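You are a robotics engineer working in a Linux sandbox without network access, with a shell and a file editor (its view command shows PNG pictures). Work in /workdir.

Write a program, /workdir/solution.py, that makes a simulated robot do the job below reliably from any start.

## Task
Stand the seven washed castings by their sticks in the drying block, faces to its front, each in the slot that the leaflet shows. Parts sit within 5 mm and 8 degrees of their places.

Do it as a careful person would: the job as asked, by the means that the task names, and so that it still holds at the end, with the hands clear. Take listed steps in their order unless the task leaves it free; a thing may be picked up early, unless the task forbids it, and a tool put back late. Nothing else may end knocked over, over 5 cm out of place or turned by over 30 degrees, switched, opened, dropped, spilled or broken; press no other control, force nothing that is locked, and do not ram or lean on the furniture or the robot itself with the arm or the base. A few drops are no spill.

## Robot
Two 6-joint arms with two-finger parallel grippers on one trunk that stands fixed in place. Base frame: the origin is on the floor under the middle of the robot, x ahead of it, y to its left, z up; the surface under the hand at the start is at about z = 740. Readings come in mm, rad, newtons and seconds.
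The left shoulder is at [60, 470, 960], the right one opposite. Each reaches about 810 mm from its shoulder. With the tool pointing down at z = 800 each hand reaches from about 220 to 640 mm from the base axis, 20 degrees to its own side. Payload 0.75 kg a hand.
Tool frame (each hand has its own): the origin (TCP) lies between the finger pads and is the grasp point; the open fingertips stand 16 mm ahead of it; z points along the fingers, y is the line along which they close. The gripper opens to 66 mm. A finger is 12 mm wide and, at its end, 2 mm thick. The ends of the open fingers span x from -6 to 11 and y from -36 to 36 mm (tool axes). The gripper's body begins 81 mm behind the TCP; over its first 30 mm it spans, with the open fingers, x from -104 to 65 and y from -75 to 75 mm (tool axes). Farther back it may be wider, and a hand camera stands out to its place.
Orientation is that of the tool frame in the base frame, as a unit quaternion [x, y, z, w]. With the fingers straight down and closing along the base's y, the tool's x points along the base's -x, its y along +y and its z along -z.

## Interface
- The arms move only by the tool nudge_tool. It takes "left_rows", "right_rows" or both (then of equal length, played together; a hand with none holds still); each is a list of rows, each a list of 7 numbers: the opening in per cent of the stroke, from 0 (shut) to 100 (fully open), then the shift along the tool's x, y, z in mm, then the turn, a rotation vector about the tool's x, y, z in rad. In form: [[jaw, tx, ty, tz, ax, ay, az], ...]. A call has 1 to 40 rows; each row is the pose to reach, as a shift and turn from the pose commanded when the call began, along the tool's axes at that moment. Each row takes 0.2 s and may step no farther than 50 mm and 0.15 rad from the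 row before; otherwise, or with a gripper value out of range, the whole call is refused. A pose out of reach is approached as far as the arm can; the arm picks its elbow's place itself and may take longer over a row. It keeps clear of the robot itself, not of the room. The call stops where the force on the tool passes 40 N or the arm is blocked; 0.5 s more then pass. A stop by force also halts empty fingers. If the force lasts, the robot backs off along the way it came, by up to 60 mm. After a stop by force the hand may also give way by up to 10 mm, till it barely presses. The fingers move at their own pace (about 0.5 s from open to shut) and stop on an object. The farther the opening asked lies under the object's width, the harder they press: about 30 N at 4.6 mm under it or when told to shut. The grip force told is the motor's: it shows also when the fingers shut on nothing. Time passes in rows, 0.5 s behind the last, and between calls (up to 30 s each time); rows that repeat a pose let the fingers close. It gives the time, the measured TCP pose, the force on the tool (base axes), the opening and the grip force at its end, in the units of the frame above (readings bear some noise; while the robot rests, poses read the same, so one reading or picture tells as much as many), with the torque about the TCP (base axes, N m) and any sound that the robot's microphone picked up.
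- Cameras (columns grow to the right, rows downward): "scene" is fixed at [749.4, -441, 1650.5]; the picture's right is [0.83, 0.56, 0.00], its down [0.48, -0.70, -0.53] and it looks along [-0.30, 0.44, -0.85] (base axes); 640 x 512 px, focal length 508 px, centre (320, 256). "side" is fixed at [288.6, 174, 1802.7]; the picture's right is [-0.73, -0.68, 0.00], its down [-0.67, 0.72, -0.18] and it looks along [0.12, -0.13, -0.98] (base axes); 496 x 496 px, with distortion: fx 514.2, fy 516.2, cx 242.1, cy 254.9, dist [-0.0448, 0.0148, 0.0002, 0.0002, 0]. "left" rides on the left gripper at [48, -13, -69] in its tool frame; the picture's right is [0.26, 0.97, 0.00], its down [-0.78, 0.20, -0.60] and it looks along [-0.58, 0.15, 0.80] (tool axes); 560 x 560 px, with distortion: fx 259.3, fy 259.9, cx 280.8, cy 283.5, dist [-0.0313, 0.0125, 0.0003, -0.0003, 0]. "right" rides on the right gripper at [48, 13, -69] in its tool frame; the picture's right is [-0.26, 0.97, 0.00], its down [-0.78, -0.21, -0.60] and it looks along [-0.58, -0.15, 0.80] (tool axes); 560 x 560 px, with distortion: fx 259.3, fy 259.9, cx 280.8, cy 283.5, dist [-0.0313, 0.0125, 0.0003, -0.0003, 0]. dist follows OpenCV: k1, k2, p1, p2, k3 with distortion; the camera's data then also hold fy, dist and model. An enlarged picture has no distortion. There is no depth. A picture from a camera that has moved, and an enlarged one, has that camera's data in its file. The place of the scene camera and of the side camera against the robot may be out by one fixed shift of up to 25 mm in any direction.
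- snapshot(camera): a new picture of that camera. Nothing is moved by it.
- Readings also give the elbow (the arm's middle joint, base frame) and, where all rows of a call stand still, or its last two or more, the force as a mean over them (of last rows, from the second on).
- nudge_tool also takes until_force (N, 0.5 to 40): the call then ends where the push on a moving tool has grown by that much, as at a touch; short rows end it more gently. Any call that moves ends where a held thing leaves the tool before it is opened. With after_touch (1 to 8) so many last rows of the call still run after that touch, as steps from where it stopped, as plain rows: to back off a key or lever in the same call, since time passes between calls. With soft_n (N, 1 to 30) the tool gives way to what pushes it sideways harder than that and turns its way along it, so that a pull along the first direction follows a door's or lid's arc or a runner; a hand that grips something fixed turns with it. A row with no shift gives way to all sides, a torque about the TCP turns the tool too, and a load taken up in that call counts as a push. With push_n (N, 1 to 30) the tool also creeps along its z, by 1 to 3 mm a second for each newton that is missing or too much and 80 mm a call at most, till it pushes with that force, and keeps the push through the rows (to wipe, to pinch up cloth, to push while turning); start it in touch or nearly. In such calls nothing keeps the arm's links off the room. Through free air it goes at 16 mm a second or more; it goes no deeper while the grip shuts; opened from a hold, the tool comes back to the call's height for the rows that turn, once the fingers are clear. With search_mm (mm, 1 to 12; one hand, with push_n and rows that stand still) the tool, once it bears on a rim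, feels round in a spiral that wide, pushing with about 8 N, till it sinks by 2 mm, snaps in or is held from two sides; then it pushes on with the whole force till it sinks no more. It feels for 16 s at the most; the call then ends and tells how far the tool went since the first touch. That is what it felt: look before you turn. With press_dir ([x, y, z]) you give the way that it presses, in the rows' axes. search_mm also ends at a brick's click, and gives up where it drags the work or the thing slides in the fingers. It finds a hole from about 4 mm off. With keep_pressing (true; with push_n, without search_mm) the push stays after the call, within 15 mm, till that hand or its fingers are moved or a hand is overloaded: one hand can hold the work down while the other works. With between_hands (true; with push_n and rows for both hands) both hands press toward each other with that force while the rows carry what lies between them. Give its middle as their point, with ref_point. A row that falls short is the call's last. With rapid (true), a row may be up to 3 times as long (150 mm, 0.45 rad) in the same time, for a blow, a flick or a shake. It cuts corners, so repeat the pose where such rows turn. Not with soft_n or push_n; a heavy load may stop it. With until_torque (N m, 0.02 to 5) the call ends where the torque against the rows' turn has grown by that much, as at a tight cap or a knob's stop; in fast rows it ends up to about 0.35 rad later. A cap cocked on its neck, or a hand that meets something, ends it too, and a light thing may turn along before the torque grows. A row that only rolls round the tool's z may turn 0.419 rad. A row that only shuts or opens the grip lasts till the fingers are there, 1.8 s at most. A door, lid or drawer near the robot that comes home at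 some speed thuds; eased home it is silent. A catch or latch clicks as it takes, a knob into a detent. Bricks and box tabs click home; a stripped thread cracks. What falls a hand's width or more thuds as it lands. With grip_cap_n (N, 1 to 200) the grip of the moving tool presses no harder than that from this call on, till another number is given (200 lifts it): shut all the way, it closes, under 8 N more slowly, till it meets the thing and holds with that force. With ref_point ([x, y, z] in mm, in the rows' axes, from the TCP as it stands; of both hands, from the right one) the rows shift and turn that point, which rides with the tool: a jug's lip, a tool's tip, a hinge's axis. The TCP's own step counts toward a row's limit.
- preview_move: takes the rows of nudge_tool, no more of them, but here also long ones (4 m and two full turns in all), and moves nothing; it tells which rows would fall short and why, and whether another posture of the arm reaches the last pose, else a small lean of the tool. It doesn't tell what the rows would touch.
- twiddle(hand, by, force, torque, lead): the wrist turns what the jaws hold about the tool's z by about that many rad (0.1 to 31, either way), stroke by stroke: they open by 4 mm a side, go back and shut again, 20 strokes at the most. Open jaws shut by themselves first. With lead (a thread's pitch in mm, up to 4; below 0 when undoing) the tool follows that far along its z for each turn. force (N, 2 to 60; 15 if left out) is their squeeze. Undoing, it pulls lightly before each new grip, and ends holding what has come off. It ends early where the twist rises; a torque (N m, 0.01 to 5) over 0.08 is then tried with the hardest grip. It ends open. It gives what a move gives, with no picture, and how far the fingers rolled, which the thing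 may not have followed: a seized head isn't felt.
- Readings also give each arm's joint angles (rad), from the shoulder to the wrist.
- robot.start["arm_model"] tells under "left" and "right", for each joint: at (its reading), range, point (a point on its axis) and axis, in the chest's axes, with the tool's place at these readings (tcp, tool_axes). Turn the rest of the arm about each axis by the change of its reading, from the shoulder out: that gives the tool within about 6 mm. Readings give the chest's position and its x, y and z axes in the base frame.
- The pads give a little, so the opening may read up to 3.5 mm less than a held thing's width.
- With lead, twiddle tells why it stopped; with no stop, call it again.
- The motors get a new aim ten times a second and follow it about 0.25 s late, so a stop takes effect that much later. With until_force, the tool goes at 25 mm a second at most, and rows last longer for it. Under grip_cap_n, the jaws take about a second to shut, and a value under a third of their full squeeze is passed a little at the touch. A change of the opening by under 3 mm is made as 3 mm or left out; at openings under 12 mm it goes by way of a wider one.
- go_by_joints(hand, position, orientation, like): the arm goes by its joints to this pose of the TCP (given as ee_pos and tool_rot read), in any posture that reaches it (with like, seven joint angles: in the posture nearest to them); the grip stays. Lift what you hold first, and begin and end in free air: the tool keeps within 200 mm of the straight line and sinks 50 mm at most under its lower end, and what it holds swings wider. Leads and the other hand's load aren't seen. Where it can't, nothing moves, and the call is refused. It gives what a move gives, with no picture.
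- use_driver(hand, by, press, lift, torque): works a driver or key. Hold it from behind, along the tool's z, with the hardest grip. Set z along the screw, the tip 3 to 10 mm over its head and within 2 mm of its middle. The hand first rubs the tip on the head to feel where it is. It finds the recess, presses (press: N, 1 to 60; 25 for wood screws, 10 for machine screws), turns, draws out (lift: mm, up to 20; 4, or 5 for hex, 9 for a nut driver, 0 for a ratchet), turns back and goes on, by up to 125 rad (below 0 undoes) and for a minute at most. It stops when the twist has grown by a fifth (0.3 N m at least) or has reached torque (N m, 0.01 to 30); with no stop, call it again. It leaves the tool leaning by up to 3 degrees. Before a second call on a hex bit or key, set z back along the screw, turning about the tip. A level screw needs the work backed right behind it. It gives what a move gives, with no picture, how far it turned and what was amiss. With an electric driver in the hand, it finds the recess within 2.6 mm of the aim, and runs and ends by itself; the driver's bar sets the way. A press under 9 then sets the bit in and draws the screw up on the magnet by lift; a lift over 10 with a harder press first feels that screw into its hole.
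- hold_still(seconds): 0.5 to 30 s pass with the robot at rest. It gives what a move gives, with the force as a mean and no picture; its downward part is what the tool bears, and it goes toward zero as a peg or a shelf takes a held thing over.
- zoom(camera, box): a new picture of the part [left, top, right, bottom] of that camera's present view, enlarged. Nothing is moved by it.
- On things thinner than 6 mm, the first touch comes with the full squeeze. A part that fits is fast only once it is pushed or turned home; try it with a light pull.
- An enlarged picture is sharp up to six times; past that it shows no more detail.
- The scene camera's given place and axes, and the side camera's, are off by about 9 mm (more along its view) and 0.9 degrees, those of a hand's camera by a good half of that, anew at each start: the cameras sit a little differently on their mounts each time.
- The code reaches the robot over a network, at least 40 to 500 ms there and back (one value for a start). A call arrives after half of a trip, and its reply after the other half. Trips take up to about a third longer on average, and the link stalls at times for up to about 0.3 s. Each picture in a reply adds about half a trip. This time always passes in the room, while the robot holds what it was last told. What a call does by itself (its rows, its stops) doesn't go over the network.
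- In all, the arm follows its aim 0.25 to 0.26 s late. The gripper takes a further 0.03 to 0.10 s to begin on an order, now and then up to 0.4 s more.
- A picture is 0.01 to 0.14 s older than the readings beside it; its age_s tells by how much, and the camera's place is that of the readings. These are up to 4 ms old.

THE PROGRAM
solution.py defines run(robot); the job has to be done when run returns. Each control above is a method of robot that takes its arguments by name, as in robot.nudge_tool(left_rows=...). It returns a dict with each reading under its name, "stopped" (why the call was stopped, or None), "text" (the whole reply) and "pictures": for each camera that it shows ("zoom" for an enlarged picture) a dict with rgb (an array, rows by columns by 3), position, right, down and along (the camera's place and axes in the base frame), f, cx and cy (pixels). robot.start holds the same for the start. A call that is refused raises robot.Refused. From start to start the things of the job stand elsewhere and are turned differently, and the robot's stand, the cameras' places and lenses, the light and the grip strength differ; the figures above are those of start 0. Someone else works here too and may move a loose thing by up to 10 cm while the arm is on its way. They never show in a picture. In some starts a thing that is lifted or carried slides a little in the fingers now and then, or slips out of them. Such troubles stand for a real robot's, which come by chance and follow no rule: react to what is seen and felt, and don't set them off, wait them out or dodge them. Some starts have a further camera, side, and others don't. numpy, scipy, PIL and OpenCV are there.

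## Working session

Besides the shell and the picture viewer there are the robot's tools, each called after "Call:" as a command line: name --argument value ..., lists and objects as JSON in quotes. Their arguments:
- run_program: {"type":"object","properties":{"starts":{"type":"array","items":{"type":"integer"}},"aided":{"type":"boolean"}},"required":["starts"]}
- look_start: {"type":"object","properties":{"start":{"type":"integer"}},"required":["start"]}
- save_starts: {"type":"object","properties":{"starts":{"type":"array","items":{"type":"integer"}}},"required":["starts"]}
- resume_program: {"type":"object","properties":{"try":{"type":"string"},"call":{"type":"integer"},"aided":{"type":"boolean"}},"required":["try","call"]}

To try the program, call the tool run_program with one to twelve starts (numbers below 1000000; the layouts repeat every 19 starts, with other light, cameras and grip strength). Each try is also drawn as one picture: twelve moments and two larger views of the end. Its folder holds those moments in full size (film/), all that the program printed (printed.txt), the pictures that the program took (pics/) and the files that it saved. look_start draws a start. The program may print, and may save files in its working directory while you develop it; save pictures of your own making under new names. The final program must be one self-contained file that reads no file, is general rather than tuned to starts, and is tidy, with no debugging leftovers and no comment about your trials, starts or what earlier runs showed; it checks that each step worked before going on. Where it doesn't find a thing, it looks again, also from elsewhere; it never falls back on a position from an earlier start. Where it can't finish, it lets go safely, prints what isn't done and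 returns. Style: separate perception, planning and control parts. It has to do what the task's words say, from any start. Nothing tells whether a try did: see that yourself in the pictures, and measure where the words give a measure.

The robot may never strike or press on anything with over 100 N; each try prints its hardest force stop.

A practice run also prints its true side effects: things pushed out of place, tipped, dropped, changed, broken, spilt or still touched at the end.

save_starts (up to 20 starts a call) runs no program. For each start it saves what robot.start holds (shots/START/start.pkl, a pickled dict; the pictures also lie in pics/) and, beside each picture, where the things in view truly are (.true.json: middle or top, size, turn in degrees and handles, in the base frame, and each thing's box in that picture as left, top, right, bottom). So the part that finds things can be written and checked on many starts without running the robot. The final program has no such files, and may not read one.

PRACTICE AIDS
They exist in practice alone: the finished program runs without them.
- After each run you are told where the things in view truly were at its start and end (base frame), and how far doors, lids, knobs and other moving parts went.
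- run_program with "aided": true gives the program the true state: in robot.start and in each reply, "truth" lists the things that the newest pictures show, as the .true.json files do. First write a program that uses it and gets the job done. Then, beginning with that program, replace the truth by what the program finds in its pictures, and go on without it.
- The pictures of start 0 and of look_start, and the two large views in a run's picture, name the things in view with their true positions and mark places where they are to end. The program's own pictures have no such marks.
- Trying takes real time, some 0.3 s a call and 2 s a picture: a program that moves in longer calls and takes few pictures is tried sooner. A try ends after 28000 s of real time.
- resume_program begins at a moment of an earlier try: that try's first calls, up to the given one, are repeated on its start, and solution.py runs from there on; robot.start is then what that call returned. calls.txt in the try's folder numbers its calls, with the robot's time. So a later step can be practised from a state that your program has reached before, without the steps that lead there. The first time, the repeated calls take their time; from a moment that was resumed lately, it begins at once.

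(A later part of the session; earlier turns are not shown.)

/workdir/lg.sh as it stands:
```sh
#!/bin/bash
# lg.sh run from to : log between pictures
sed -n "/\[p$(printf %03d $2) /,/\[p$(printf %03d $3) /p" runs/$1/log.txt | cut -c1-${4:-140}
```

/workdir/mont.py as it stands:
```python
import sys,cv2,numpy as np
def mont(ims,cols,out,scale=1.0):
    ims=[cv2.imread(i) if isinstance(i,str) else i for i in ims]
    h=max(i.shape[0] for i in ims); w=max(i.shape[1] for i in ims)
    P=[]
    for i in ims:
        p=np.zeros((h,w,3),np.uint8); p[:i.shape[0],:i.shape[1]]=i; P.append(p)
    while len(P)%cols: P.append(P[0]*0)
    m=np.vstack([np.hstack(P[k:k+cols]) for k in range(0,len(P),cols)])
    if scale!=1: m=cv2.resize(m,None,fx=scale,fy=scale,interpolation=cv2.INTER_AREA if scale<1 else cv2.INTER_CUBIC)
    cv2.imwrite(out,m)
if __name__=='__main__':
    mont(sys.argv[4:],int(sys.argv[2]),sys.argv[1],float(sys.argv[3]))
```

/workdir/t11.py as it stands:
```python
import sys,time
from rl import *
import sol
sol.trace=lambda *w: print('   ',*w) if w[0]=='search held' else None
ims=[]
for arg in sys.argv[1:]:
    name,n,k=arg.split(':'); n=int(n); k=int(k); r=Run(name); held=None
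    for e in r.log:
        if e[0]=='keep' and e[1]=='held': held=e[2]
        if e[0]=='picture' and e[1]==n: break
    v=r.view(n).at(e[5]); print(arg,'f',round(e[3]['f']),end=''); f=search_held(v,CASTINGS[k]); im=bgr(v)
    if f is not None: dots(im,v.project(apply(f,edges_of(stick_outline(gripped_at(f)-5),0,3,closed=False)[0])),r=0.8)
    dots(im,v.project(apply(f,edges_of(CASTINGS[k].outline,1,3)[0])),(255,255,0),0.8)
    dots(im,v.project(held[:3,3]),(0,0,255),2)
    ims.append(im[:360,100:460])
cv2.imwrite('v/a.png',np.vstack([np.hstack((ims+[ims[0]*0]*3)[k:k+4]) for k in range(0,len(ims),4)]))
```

```bash
cd /workdir; for s in 117 118; do echo == $s; cat runs/023_start$s/printed.txt | tail -12; grep -v "^  t=\|miss \[" runs/023_start$s/log.txt | tail -32 | cut -c1-170; done
```

```text
== 117
    found = fit_held(view, held, SWING_DOUBT)
  File "solution.py", line 873, in fit_held
    change, _, shares = fit_edges(groups, block_diag(doubt, 0.15 ** 2), reaches, noise=0.08)
                        ~~~~~~~~~^^^^^^^^^^^^^^^^^^^^^^^^^^^^^^^^^^^^^^^^^^^^^^^^^^^^^^^^^^^
  File "solution.py", line 382, in fit_edges
    pixels, normals, heights = edge_points(view.at(pose), image, points, ways, max(2.0, reach * scale),
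                               ~~~~~~~~~~~^^^^^^^^^^^^^^^^^^^^^^^^^^^^^^^^^^^^^^^^^^^^^^^^^^^^^^^^^^^^^
                                           float(np.clip(0.1 * reach * scale, 1.0, 3.0)))
                                           ^^^^^^^^^^^^^^^^^^^^^^^^^^^^^^^^^^^^^^^^^^^^^^
  File "solution.py", line 332, in edge_points
    margin = int(np.ceil(6 * blur))
ValueError: cannot convert float NaN to integer
  [p051 left f=259 tcp [ 33.1 131.  848.2]]
standing [ 0.24 -1.11  1.35 -0.78 -3.18 -0.8 ] 0.98
MOVE 1 right 50 25 None
  [p052 right f=259 tcp [ -15.4 -405.7  815.6]]
learn right [-3.12 -0.42 -1.28 -0.08 -0.01  0.07] 1 [1.27 0.9  0.47 0.3  0.47 0.12]
fit casting [ -56.6 -405.   761. ] [ 0.   0.  -0.3] [array([0.85, 0.87])]
  [p053 right f=259 tcp [  -0.1 -405.7  784.5]]
learn right [-0.43 -0.05  0.18 -0.02 -0.19  0.01] 0 [0.99 0.82 0.51 0.31 0.45 0.15]
fit casting [ -56.6 -405.   761. ] [-0.   0.  -0.2] [array([0.85, 0.96])]
bow to 0.0
  [p054 right f=735 tcp [   0.8 -405.6  769.4]]
held [-0.65  0.61 -0.   -0.    0.    0.31 -0.09] [0.97 1.  ]
  [p055 right f=727 tcp [  -0.5 -406.   878.5]]
held [ 0.   -0.17 -0.   -0.06 -0.36 -0.15  0.04] [1.   0.92]
  [p056 right f=727 tcp [ 26.3  43.8 874.9]]
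held [-0.01 -0.19  0.   -0.06  4.81 -1.26 -0.13] [0.97 1.  ]
  [p057 right f=259 tcp [ 26.3  43.8 874.9]]
search held [ 32. -12.] [56. -2.] 156
search held [ 31. -12.] [56. -1.] 152
EVENT moved in hand 4 -6
EVENT the right-hand stone wall has moved in the fingers
  [p058 right f=709 tcp [-68.4  -6.4 900.3]]
held [ 0.    0.42 -0.    0.17 -1.14  0.58  0.12] [0.86 0.67]
lay down [ -52. -390.  761.] 31.16666666666667 [30, 30] [  11.45 -390.21  768.89]
  [p059 right f=709 tcp [ -15.3 -391.2  878.5]]
held [ 0.01  0.46 -0.    0.11  1.9   1.38  0.15] [0.84 0.93]
  [p060 right f=259 tcp [ -15.3 -391.2  878.5]]
search held [-160.    0.] [12. -4.] 186
search held [-160.   -2.] [12. -4.] 191
EVENT moved in hand -44 191
EVENT there is no place to lay the right-hand stone wall down
  [p061 right f=1541 tcp [ -67.9 -392.1  899.1]]
== 118
    found = fit_held(view, held, SWING_DOUBT)
  File "solution.py", line 873, in fit_held
    change, _, shares = fit_edges(groups, block_diag(doubt, 0.15 ** 2), reaches, noise=0.08)
                        ~~~~~~~~~^^^^^^^^^^^^^^^^^^^^^^^^^^^^^^^^^^^^^^^^^^^^^^^^^^^^^^^^^^^
  File "solution.py", line 382, in fit_edges
    pixels, normals, heights = edge_points(view.at(pose), image, points, ways, max(2.0, reach * scale),
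                               ~~~~~~~~~~~^^^^^^^^^^^^^^^^^^^^^^^^^^^^^^^^^^^^^^^^^^^^^^^^^^^^^^^^^^^^^
                                           float(np.clip(0.1 * reach * scale, 1.0, 3.0)))
                                           ^^^^^^^^^^^^^^^^^^^^^^^^^^^^^^^^^^^^^^^^^^^^^^
  File "solution.py", line 332, in edge_points
    margin = int(np.ceil(6 * blur))
ValueError: cannot convert float NaN to integer
bow to 1.2
  [p094 left f=682 tcp [-58.3 119.9 769.5]]
held [-0.99 -0.01 -0.   -0.02 -0.    1.02 -0.22] [0.97 0.92]
  [p095 left f=669 tcp [-57.9 120.7 878.8]]
held [ 0.   -0.34 -0.    0.   -0.29 -0.49  0.07] [1. 1.]
  [p096 left f=669 tcp [ 27.2 -45.3 877.6]]
held [ 0.   -0.35 -0.    0.03 -0.19 -0.64  0.02] [1. 1.]
  [p097 left f=259 tcp [ 27.2 -45.4 877.7]]
block marks [2.6  3.84 0.5 ] 3.549082
block shares [0.99 0.95 1.  ]
learn left [3.63 1.8  0.76 0.29 0.16 0.57] 1 [0.1  0.25 0.14 0.04 0.05 0.07]
  [p098 left f=597 tcp [ 82.6 -45.  858. ]]
held [ 0.   -0.33 -0.   -0.   -0.23 -0.67  0.02] [0.97 1.  ]
block marks [-2.19 -1.32  1.83] 1.7972703
block shares [1. 1. 1.]
learn left [-0.11 -0.22  0.17 -0.05 -0.05 -0.07] 0 [0.49 1.25 0.59 0.35 0.23 0.64]
bow 3.2 [ 1.57 -1.05 -0.61]
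sink 5.0 [-0.57  1.39] [ 2.17 -0.93 -0.64] [0.39 0.82 0.34]
sink 7.5 [-3.31  3.7 ] [-0.1   0.41 -0.96] [0.3  1.09 0.39]
sink 10.0 [-3.78  4.68] [-0.08  0.   -0.95] [0.4  1.1  0.45]
EVENT stall
  [p099 left f=605 tcp [ 81.5 -44.5 857.7]]
held [ 0.   -0.31 -0.   -0.06 -2.56 -0.77  0.02] [1. 1.]
EVENT the left-hand brick wall has moved in the fingers
  [p100 left f=669 tcp [-69.7   6.1 901.4]]
held [ 0.   -0.41 -0.   -0.05 -2.86 -0.99  0.09] [1.  0.8]
  [p101 left f=259 tcp [-69.6   6.1 901.4]]
search held [-152.    0.] [12. -2.] 192
search held [-152.   -2.] [12.  -2.5] 196
EVENT moved in hand -41 177
EVENT there is no place to lay the left-hand brick wall down
  [p102 left f=1541 tcp [-68.8   4.8 901.3]]
```

```bash
cd /workdir; python t11.py 023_start117:57:1 023_start117:60:1 023_start118:101:2 023_start115:123:1; grep -n "search held" runs/023_start115/log.txt; cat rl.py
```

```text
023_start117:57:1 f 259    search held [ 32. -12.] [56. -2.] 156
    search held [ 31. -12.] [56. -1.] 152
023_start117:60:1 f 259    search held [-160.    0.] [12. -4.] 186
    search held [-160.   -2.] [12. -4.] 191
023_start118:101:2 f 259    search held [-152.    0.] [12. -2.] 192
    search held [-152.   -2.] [12.  -2.5] 196
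023_start115:123:1 f 857    search held [ 24. -12.] [50. -4.] 446
    search held [ 25. -12.] [51.  -2.5] 466
285:search held [ -8. -12.] [30.  4.] 123
286:search held [ -9. -14.] [30.  4.] 124
296:search held [-10.  12.] [32. -2.] 119
297:search held [-10.   8.] [32.  -1.5] 117
540:search held [-12. -12.] [50.  0.] 173
541:search held [-13. -12.] [50.  -0.5] 175
846:search held [-62.   0.] [18.  2.] 65
847:search held [-64.   4.] [15.  3.] 112
857:search held [-62.   0.] [16.  8.] 73
858:search held [-61.   4.] [19.   6.5] 77
909:search held [26.  0.] [50.  2.] 162
910:search held [26.  0.] [50.   1.5] 158
922:search held [40.  0.] [50.  2.] 174
923:search held [40. -2.] [49.  1.] 166
933:search held [22.  0.] [50.  2.] 204
934:search held [21.  0.] [50.   1.5] 200
944:search held [18.  0.] [50.  2.] 209
945:search held [20.  0.] [51.  1.] 221
1120:search held [18.  0.] [54.  2.] 131
1121:search held [19. -2.] [55.   0.5] 134
1133:search held [20. 12.] [54. -6.] 224
1134:search held [22. 10.] [55.  -5.5] 223
import pickle,cv2,numpy as np, sol
from sol import *
from mont import mont
np.set_printoptions(suppress=True,linewidth=200,precision=2)
class Run:
    def __init__(s,name):
        s.dir='/workdir/runs/'+name; s.log=pickle.load(open(s.dir+'/log.pkl','rb')); s.pics={}
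        for k,e in enumerate(s.log):
            if e[0]=='picture':
                nxt=s.log[k+1] if k+1<len(s.log) else ('',)
                s.pics[e[1]]=dict(side=e[2],meta=e[3],tool=e[4],mount=e[5],opening=e[6],cast=e[7],joints=e[8],doubt=e[9],seen=nxt[3] if nxt[0]=='fix' else None)
    def view(s,n):
        p=s.pics[n]; pic=dict(p['meta'],rgb=cv2.imread(f'{s.dir}/p{n:03d}.png')[...,::-1])
        v=View(pic,p['tool']@p['mount'] if p['seen'] is None else p['seen']); hide_fingers(v,p['mount'],p['opening']); set_tones(v,mat_colour(v) if p['cast'] is None else p['cast']); return v
def bgr(v): return np.ascontiguousarray(v.rgb[...,::-1]).astype(np.uint8)
def grey(a): return np.repeat((np.clip(a,0,1)*255).astype(np.uint8)[...,None],3,2)
def dots(im,uv,col=(0,255,0),r=1.2):
    for u in np.reshape(uv,(-1,2)): cv2.circle(im,tuple(int(x) for x in u*16),int(r*16),col,-1,cv2.LINE_AA,4)
    return im
```

View /workdir/v/a.png

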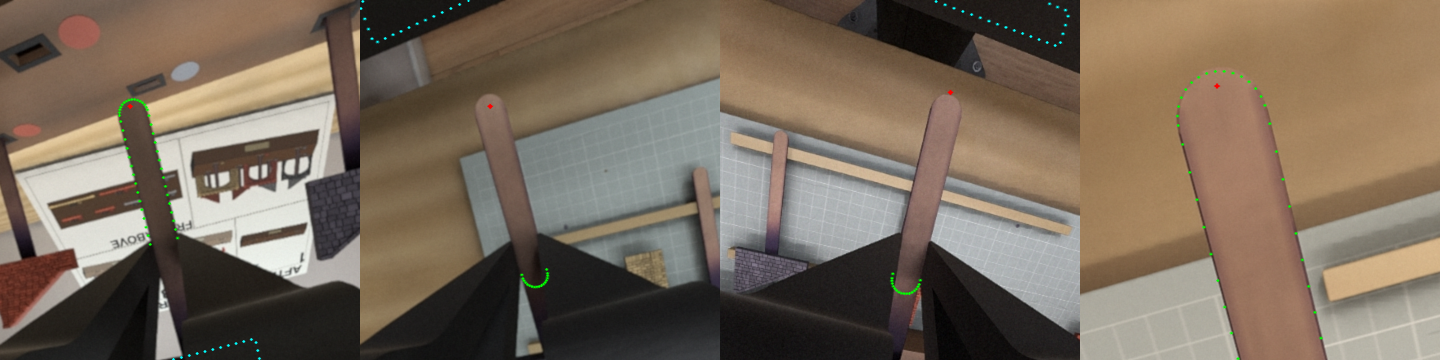

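```bash
cd /workdir; cat runs/023_start103/printed.txt | head -30; ./lg.sh 023_start103 52 61 150 | grep -v "miss \["; python mont.py v/a.png 4 0.65 runs/023_start103/p0{55,56,57,58,59,60}.png runs/023_start103/end_scene.png; ls runs/023_start103 | tail -8; ls runs/023_start103/film
```

```text
56 moved in hand -22 85
58 moved in hand 0 0
60 the right-hand stone wall isn't where it was
72 survey incomplete
84 survey incomplete
96 survey incomplete
96 no move
108 survey incomplete
120 survey incomplete
132 survey incomplete
132 no move
144 survey incomplete
156 survey incomplete
168 survey incomplete
168 no move
180 survey incomplete
192 survey incomplete
204 survey incomplete
210 moved in hand -1 2
210 the brick portal has moved in the fingers
212 moved in hand 0 -5
214 moved in hand 2 4
242 moved in hand 0 -1
242 the stone portal has moved in the fingers
Not done: the right-hand stone wall.
  [p052 right f=259 tcp [ -14.6 -404.6  815.6]]
learn right [-0.66  0.55 -0.01 -0.18  0.17  0.05] 0 [0.98 0.84 0.45 0.26 0.33 0.11]
fit casting [ -56.7 -405.   761. ] [-0.   0.  -0.1] [array([0.87, 0.8 ])]
  t=305.3 right tcp [   0.7 -405.2  783.1] o 24.0 F [-3.6, 0.0, 1.4] e [ 3  7  4 -1  8  0]  
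  [p053 right f=259 tcp [   0.8 -405.2  782.8]]
learn right [-0.33 -0.51  0.11  0.05 -0.15  0.  ] 1 [0.85 0.8  0.4  0.29 0.35 0.14]
fit casting [ -56.7 -404.9  761. ] [ 0.   0.  -0.3] [array([0.84, 0.88])]
  t=307.4 right tcp [   0.5 -404.7  772.9] o 24.0 F [0.9, 0.2, 2.0] e [-3  4 -4  2  4 -8]  
  t=309.2 right tcp [  -5.3 -410.5  776.7] o 24.0 F [4.2, 0.8, -3.2] e [  1  38  -1   4 -10  -6]  
  t=310.9 right tcp [  -0.7 -406.   770.1] o 24.0 F [-4.4, -0.3, 1.4] e [-7  4  8  1  3 -3]  
bow to 0.7
  t=313.3 right tcp [   0.4 -405.3  769. ] o 9.7 F [-4.1, -0.6, 2.3] e [-5  7  6  0 -2  0]  
  t=314.8 right tcp [   0.6 -405.3  769. ] o 8.9 F [-3.2, -1.2, 0.2] e [-4  7  5 -1 -1 -1]  
  [p054 right f=788 tcp [   0.7 -404.8  768.6]]
held [ 0.03  0.64 -0.   -0.01  0.    0.07 -0.04] [0.91 0.98]
  t=317.2 right tcp [  -0.8 -405.3  786.9] o 8.9 F [1.9, 1.4, -3.9] e [ 0 42 -1  1  0 -4]  
  t=319.6 right tcp [   1.3 -405.8  878.3] o 8.4 F [1.5, 0.2, -1.9] e [-2 41  7  0 -6 -2]  
  [p055 right f=788 tcp [   1.1 -405.7  877.9]]
held [-0.    1.15 -0.   -0.03 -2.29  0.6  -0.38] [0.65 0.48]
  [p056 right f=259 tcp [   1.1 -405.7  877.9]]
search held [-78.   0.] [6. 6.] 38
search held [-79.   4.] [4.  5.5] 36
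EVENT moved in hand -22 85
lay down [ -52. -400.  761.] -59.99999999999999 [-30, -30, -30, -30, -30] [ -24.77 -400.    776.79]
  t=325.2 right tcp [   0.2 -405.2  905.8] o 8.4 F [0.5, -0.2, -2.7] e [-1 39 10  2 -5 -3]  
  t=329.4 right tcp [ -21.6 -399.   887.1] o 8.4 F [4.6, 1.5, -0.6] e [ -7  27  -5  17  10 -22]  
  [p057 right f=1538 tcp [ -22.1 -398.7  886.8]]
held [-0.   -0.31 -0.    0.01 -3.3   1.83 -0.07] [0.42 0.56]
  [p058 right f=259 tcp [ -22.1 -398.7  886.8]]
search held [-38.  12.] [36.  0.] 30
search held [-38.  18.] [36.   0.5] 30
EVENT moved in hand 0 0
  [p059 right f=475 tcp [ -22.6 -398.6  887. ]]
learn right [ 2.66  0.02  0.58 -0.06 -0.14 -0.11] 1 [0.57 1.02 0.73 0.25 0.21 0.13]
  t=335.6 right tcp [  -9.3 -400.4  856.8] o 8.4 F [-1.0, -0.3, 2.3] e [ 1  1  0 -9  7  7]  
  t=344.4 right tcp [ -13.  -399.3  825.7] o 8.4 F [-0.1, -0.6, 0.9] e [ -4   0  -4  15  -2 -12]  
  t=353.0 right tcp [ -24.  -400.2  803.2] o 1.6 F [1.6, -0.8, 0.4] e [ -4  -7  -2  35 -12 -31]  
  t=358.2 right tcp [ -24.2 -400.1  781.5] o 1.6 F [-3.1, -1.5, 9.2] e [ -1  -5   3  14  -4 -12]  
  t=359.1 right tcp [ -24.4 -400.4  777.8] o 1.6 F [-1.1, -0.8, 9.0] e [  0  -4   2 -10   8  12]  
  t=360.1 right tcp [ -25.1 -400.5  776.7] o 1.9 F [-0.9, -0.9, 9.1] e [  0  -5   2 -16   9  18]  
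bow to 0.2
  t=361.1 right tcp [ -25.2 -400.6  776.4] o 1.6 F [-0.9, 1.1, -0.2] e [-2 18  2  2 -1 -5]  
  t=362.2 right tcp [ -24.4 -399.8  776.9] o 23.5 F [2.2, 0.3, -1.1] e [ -2  18   2 -18   1  18]  
  t=370.8 right tcp [ -61.2 -398.4  857.7] o 23.5 F [3.2, -0.1, -1.9] e [-2 23  1  6 -4 -4]  
  t=373.0 right tcp [ -76.1 -398.8  887.7] o 23.5 F [1.3, -1.6, -3.2] e [ 1 15 11 -4  3  9]  
MOVE 1 right 50 25 None
  t=377.0 right tcp [ -47. -399.  879.] o 23.5 F [-3.7, -0.2, 0.4] e [ 2  2 12 -1 -8 -1]  
  t=379.6 right tcp [ -10.8 -398.4  815. ] o 23.5 F [-3.9, -0.3, 2.3] e [4 3 9 1 4 3]  
  [p060 right f=259 tcp [ -10.7 -398.3  814.5]]
learn right [-2.6   0.64  0.85  0.05  0.05  0.06] 1 [0.91 0.71 0.36 0.22 0.3  0.09]
fit casting [ -54.  -396.9  761. ] [ 0.  -0.  -1.2] [array([0.  , 0.36]), array([0.04, 0.09])]
EVENT the right-hand stone wall isn't where it was
  t=380.9 right tcp [ -12.9 -397.6  815.8] o 23.5 F [-3.0, -0.6, 1.3] e [4 3 8 0 2 3]  
  t=383.2 right tcp [ -12.9 -397.2  847.9] o 23.5 F [-0.6, 0.6, -2.9] e [ 1 37  8 -2 -5 -1]  
  t=385.2 right tcp [ -43.  -398.   872.5] o 23.5 F [3.3, 0.8, -2.5] e [-6 35 -5  1 -5 -5]  
  t=388.4 right tcp [ -41.5 -393.3  967.8] o 23.5 F [4.2, -0.1, 0.7] e [-3 26  1  2  2 -7]  
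  t=390.6 left tcp [-90.1 380.3 951.3] o 65.6 F [-0.2, 0.3, 1.2] e [-5 -6 -1  0 -1 -7]  
  [p061 left f=475 tcp [-90.6 380.2 951.1]]
p271.png
p272.png
p273.png
p274.png
p275.png
pics
printed.txt
solution.py
00_0s.png
01_37s.png
02_85s.png
03_141s.png
04_201s.png
05_279s.png
06_394s.png
07_579s.png
08_771s.png
09_959s.png
10_1122s.png
11_1226s.png
```

View /workdir/v/a.png

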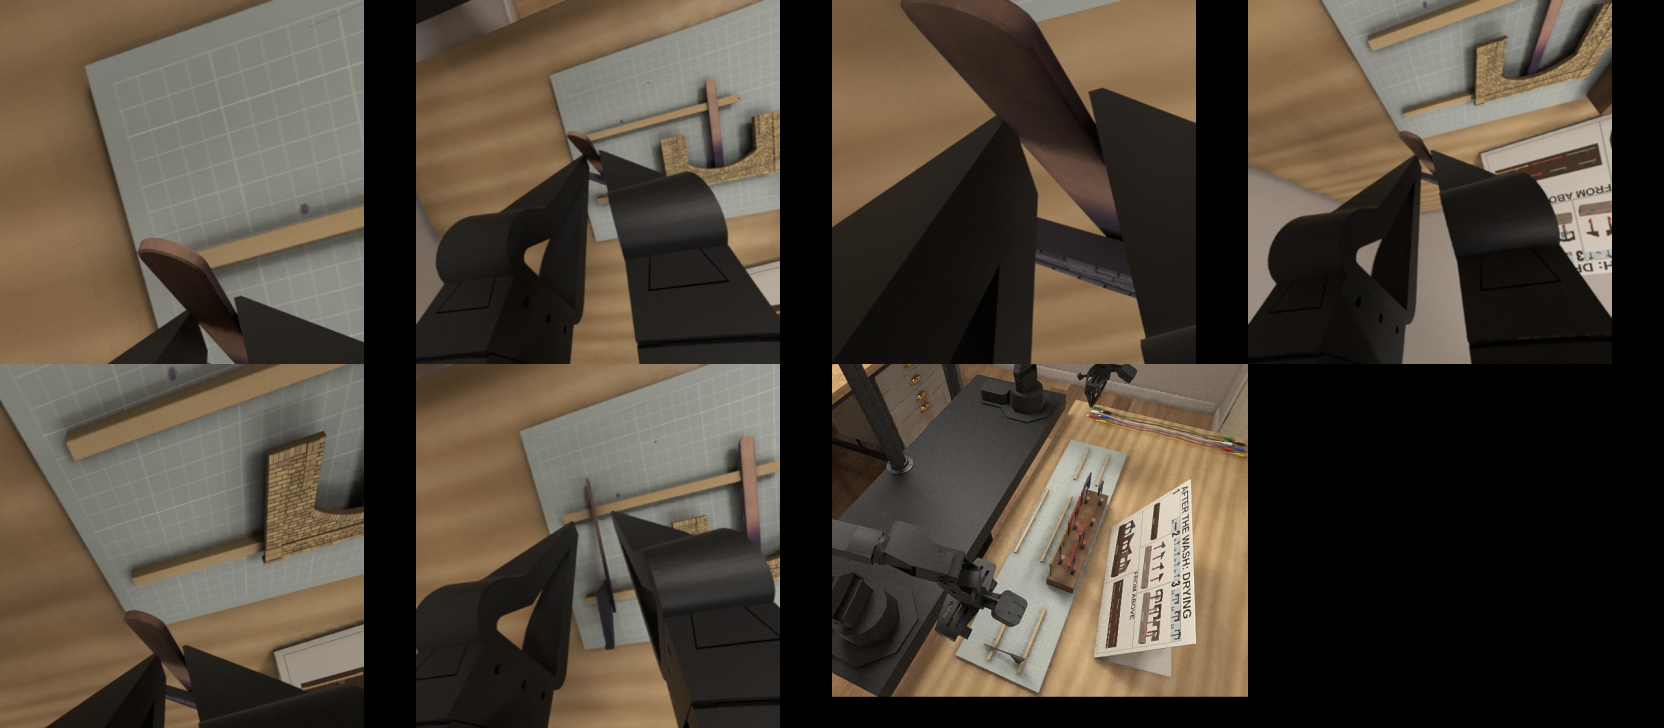

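```bash
cd /workdir; cp -r src src_v5; cat src/40_chain.py; cat exp5.py; cat spy.py; cat ed.py; cat t17.py; cat build.py
```

```text
# ======================================================================================================
# Planning
# ======================================================================================================

GRIP_OPENING = 24.0
TIP_CLEARANCE = 2.5
FIRM_GRIP, SHALLOWEST_GRIP = 13.5, 15.7
STANDING_GRIP = (41.0, 63.0)
SPARE_REACH = 8.0
HOVER = 110.0
SLOT_LOOKS = ((28.0, 55.0), (40.0, 95.0))
REST_REACH = 104.0
RELAY_COST = 4.0


class Chain:
    """An arm's six joints, in the robot's base frame.  With all of them at zero the arm points straight up."""
    USED = [0, 1, 3, 4, 5, 6]

    def __init__(self, model, chest):
        self.limits = np.array(model["range"], float)[self.USED]
        self.points = np.array(model["point"], float)[self.USED] + chest
        self.axes = unit(np.array(model["axis"], float)[self.USED])
        u, _, vt = np.linalg.svd(np.transpose(model["tool_axes"]))
        self.tool = frame(np.add(model["tcp"], chest), u @ vt)
        self.tool, self.points, self.axes = self.forward(-np.array(model["at"])[self.USED])
        self.upper, self.fore = self.points[2] - self.points[1], self.points[4] - self.points[2]
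        self.hand = np.linalg.norm(self.tool[:3, 3] - self.points[4])
        self.reach = np.linalg.norm(self.upper) + np.linalg.norm(self.fore)

    def forward(self, joints):
        """The tool's pose, and a point and the direction of each joint's axis."""
        pose, points, axes = np.eye(4), [], []
        for point, axis, angle in zip(self.points, self.axes, joints):
            points.append(apply(pose, point))
            axes.append(pose[:3, :3] @ axis)
            rotation = turn(axis * angle)
            pose = pose @ frame(point - rotation @ point, rotation)
        return pose @ self.tool, np.array(points), np.array(axes)

    def pose(self, joints):
        return self.forward(joints)[0]

    def jacobian(self, joints):
        pose, points, axes = self.forward(joints)
        return pose, np.vstack([np.cross(axes, pose[:3, 3] - points).T, axes.T])

    def loads(self, joints):
        """The moment of the arm's own weight about each joint, in kg m."""
        pose, points, axes = self.forward(joints)
        middles = (points[1:3].mean(axis=0), points[2:5:2].mean(axis=0), apply(pose, (0, 0, -130)))
        moments = [mass * (np.cross(middle - points, (0, 0, -1)) * axes).sum(axis=1) * (np.arange(6) < carriers)
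                   for middle, mass, carriers in zip(middles, (0.8, 0.9, 1.0), (2, 3, 6))]
        return sum(moments) / 1000

    def polish(self, target, joints):
        for _ in range(8):
            pose, jacobian = self.jacobian(joints)
            step = np.linalg.lstsq(jacobian, difference(target, pose), rcond=1e-6)[0]
            joints = joints + step * min(1.0, 0.3 / max(np.abs(step).max(), 1e-9))
            if np.abs(step).max() < 1e-4:
                break
        return joints

    def spare_reach(self, target):
        """How much farther from the shoulder the wrist could be."""
        return self.reach - np.linalg.norm(target[:3, 3] - self.hand * target[:3, 2] - self.points[1])

    def solve(self, target):
        """The joints, with the elbow up and the wrist bent forward, that put the tool at target; or None."""
        wrist = target[:3, 3] - self.hand * target[:3, 2] - self.points[1]
        upper, fore, span = (np.linalg.norm(v) for v in (self.upper, self.fore, wrist))
        if not 150 < span < upper + fore - 2:
            return None
        heading, pitch = np.arctan2(wrist[1], wrist[0]), np.arctan2(np.hypot(*wrist[:2]), wrist[2])
        shoulder = pitch - np.arccos((upper ** 2 + span ** 2 - fore ** 2) / (2 * upper * span)) - np.arctan2(*self.upper[::2])
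        forearm = pitch + np.arccos((fore ** 2 + span ** 2 - upper ** 2) / (2 * fore * span))
        rest = (turn((0, 0, heading)) @ turn((0, forearm, 0))).T @ target[:3, :3]
        joints = np.array([heading, shoulder, forearm - shoulder, np.arctan2(rest[1, 2], rest[0, 2]),
                           np.arccos(np.clip(rest[2, 2], -1, 1)), np.arctan2(rest[2, 1], -rest[2, 0])])
        joints = self.polish(target, joints * self.axes[:, 1:].sum(axis=1).round())
        within = (joints > self.limits[:, 0] + 0.03) & (joints < self.limits[:, 1] - 0.03)
        return joints if within.all() and joints[4] > 0.15 else None


def paced(chain, path, pace):
    """A path of joints cut into rows of at most pace mm and a matching turn, with a soft start and end."""
    path = np.array(path)
    poses = [chain.pose(joints) for joints in path]
    lengths = [max(np.linalg.norm(b[:3, 3] - a[:3, 3]), 330 * np.linalg.norm(difference(b, a)[3:]), 330 * np.abs(q - p).max(), 1e-6)
               for a, b, p, q in zip(poses, poses[1:], path, path[1:])]
    marks = np.r_[0, np.cumsum(lengths)]
    count = int(np.ceil(marks[-1] / pace)) + (2 if marks[-1] > pace else 0)
    speeds = np.minimum(np.minimum(np.arange(count), np.arange(count)[::-1]) + 1, 3)
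    stops = marks[-1] * np.cumsum(speeds) / speeds.sum()
    return list(np.column_stack([np.interp(stops, marks, column) for column in path.T]))


def pointing(position, lean=0.0, yaw=0.0):
    """A tool pose with the fingers down and closing along y; with a lean they point back, towards the robot."""
    return frame(position, turn((0, 0, yaw)) @ turn((0, lean, 0)) @ np.diag([-1.0, 1.0, -1.0]))


def truth(arm, k, tag):
    arm.picture(); t = arm.robot.truth.get(NAMES[k], {})
    c = t.get("centre") and apply(arm.base(), t["centre"]).round()
    trace("TRUTH", _N[0], k, tag, "o", arm.opening, c, t.get("yaw"), t.get("tilt"), t.get("foot_top_z"))

def put(job, arm, rest, way):
    casting, held = arm.load
    job.go(arm, backed(way[0], max(40.0, HOVER + way[-1][2, 3] - way[0][2, 3]), 0.3), [load_piece(casting, held)])
    arm.slide(raised(way[0], 30), pace=12)
    truth(arm, CASTINGS.index(casting), "top")
    arm.slide(*(raised(tool, 3) for tool in way), pace=6, touching=True)
    arm.bow_to(way[-1][2, 3] - 0.3, 1.0); arm.relax()
    truth(arm, CASTINGS.index(casting), "down")
    arm.let_go(GRIP_OPENING); job.scene = job.scene.with_pose(casting, rest)
    arm.slide(backed(way[-1], 18), backed(way[-1], HOVER), pace=15)
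    truth(arm, CASTINGS.index(casting), "laid")

def _run(robot):
    job = Job(Spy(robot)); job.prepare(); job.survey(CASTINGS); L, R = job.arms
    for arm, k, lean in ((R, 6, -40), (L, 5, -40), (L, 2, -30), (R, 0, -35), (L, 4, -15), (R, 1, -15)):
        try:
            c = CASTINGS[k]; move = Move(arm, c, 48, lean * DEG, 0.0); truth(arm, k, "before")
            job.come_close(move); rest = job.scene.poses[c]; job.take(move); job.hold_has_lasted(arm)
            arm.slide(raised(arm.pose(), 30), pace=15)
            if k in (4, 1): arm.load = c, arm.load[1] @ frame(((12, -12)[k == 1], 0, 0))
            put(job, arm, rest, lowering(c, arm.load[1], rest, 25 * DEG, 25 * DEG))
        except Trouble as t:
            report(t); job.clear(arm)
        job.park(arm)


import random
NAMES = ["washed left-hand stone wall", "washed right-hand stone wall", "washed left-hand brick wall", "washed right-hand brick wall", "washed stone portal", "washed brick portal", "washed bridge face"]
class Spy:
    def __init__(s, robot): s.r = robot; s.truth = {}; s.cap = None
    def __getattr__(s, n): return getattr(s.r, n)
    def note(s, r):
        t = r.get("truth"); t = t.get("things", t) if isinstance(t, dict) else t
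        s.truth = {x["name"]: x for x in t or []}; return r
    def snapshot(s, **k): return s.note(s.r.snapshot(**k))
    def zoom(s, **k): return s.note(s.r.zoom(**k))
    def nudge_tool(s, **k):
        if s.cap is not None: k["grip_cap_n"] = s.cap; s.cap = None
        return s.r.nudge_tool(**k)

def sub(f,a,b,cnt=1):
    f='/workdir/src/'+f if not f.startswith('/') else f
    s=open(f).read(); assert a in s,(f,a); open(f,'w').write(s.replace(a,b,cnt))
def between(f,a,b,new):
    f='/workdir/src/'+f if not f.startswith('/') else f
    s=open(f).read(); i=s.index(a); j=s.index(b,i) if b else len(s); open(f,'w').write(s[:i]+new+s[j:])
from t_plan import *
from multiprocessing import Pool
import collections
def hold(along,lean,off=0): return frame(PAD)@inverse(pointing((along,0,off),lean*DEG))
def cases(b):
    arms,sc=setup(*b); out=[]
    while len(sc.done)<7:
        left=[c for c in CASTINGS if c not in sc.done]; g=next_move(sc,arms,[c for c in left if c.step==left[0].step])
        if g is None: break
        out.append((b,sc,CASTINGS.index(g.casting),g.arm.side,backed(g.tool(sc.poses[g.casting]),HOVER,0.15)))
        sc=sc.with_pose(g.casting,g.rest) if g.rest is not None else sc.with_standing(g.casting)
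    return out
def test(case):
    b,sc,k,side,tool=case; arms,_=setup(*b); arm=arms[side=='right']; j=arm.solve(tool)
    if j is None: return []
    arm.joints=j; c=CASTINGS[k]; sc=sc.without(c); res=[]
    for lean,along in itertools.product((-140,-105,-60,-35,10),(14,22,35,50,66)):
        t=time.time(); f=way_down(sc,arms,arm,c,hold(along,lean))
        res.append((b,k,side,lean,along,f and (round(f[0][1,3]),round(lean_of(inverse(f[1][0]))/DEG),round(lean_of(inverse(f[1][-1]))/DEG),round(f[1][-1][2,3])),time.time()-t))
    return res
if __name__=='__main__':
    with Pool() as p:
        cs=sum(p.map(cases,[(425,-5),(375,-55),(425,45),(475,-4),(376,-106),(475,-55)]),[])
        R=sum(p.map(test,cs),[])
    pickle.dump(R,open('v/R.pkl','wb'))
    bad=collections.Counter((r[3],r[4]) for r in R if r[5] is None); print(len(cs),sorted(bad.items())); print('time',max(r[6] for r in R),np.mean([r[6] for r in R]))
    print(collections.Counter((r[0],r[1],r[2]) for r in R if r[5] is None))
import glob,sys
src=''.join(open(f).read() for f in sorted(glob.glob('/workdir/src/*.py'))).rstrip('\n')+'\n'
open('/workdir/sol.py','w').write(src)
if len(sys.argv)>1:
    open('/workdir/solution.py','w').write(src+''.join('\n'+open(a).read() for a in sys.argv[1:] if a!='final'))
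```

```bash
cd /workdir; for d in runs/018* runs/023*; do echo "$d: $(grep -h -i 'moved in hand\|fell' $d/printed.txt | sed 's/moved in hand //; s/the //' | tr '\n' ';' | cut -c1-250)"; done; cat runs/023_start110/calls.txt | head -5
```

```text
runs/018_start100: 48 -2 13;51 2 -9;69 -1 7;77 2 1;79 -2 3;156 0 7;159 0 6;
runs/018_start101: 33 0 -1;79 -1 4;132 -1 4;139 -1 7;
runs/018_start102: 32 0 -3;34 0 3;49 1 -1;51 -2 0;
runs/018_start103: 71 0 1;96 -1 7;103 -26 130;105 0 -45;107 0 0;109 0 0;135 3 -6;137 -2 3;144 1 4;146 0 0;148 0 0;
runs/018_start104: 
runs/018_start105: 32 0 0;48 0 0;55 0 7;57 0 -3;63 1 4;65 -1 0;76 -2 85;78 0 0;80 0 0;245 3 7;247 0 0;249 0 -3;
runs/018_start106: 33 0 3;78 9 1;125 -1 85;127 0 0;
runs/018_start107: 47 1 -3;49 0 3;
runs/018_start108: 47 0 1;55 -1 7;57 0 -3;77 3 4;107 0 0;122 0 4;148 3 4;
runs/018_start109: 32 0 0;34 0 0;49 0 0;66 0 3;
runs/023_start103: 56 -22 85;58 0 0;210 -1 2;212 0 -5;214 2 4;242 0 -1;
runs/023_start105: 24 9 -3;53 0 -1;69 0 -3;71 0 2;87 0 5;
runs/023_start110: 40 2 -5;
runs/023_start111: 
runs/023_start112: 
runs/023_start113: 57 0 -1;78 -2 3;150 0 -3;
runs/023_start114: 
runs/023_start115: 41 -2 -1;43 2 1;74 0 3;113 -37 89;115 4 -2;122 -1 -1;124 -1 -14;126 1 19;128 1 1;156 3 6;158 0 -4;
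runs/023_start116: 56 0 0;
runs/023_start117: 57 4 -6;60 -44 191;
runs/023_start118: 24 1 6;26 6 1;49 8 -7;68 2 -2;76 1 -1;101 -41 177;
runs/023_start119: 
1 1.8 s go_by_joints
2 3.8 s go_by_joints
3 5.0 s nudge_tool
4 6.3 s nudge_tool
5 6.5 s zoom
```

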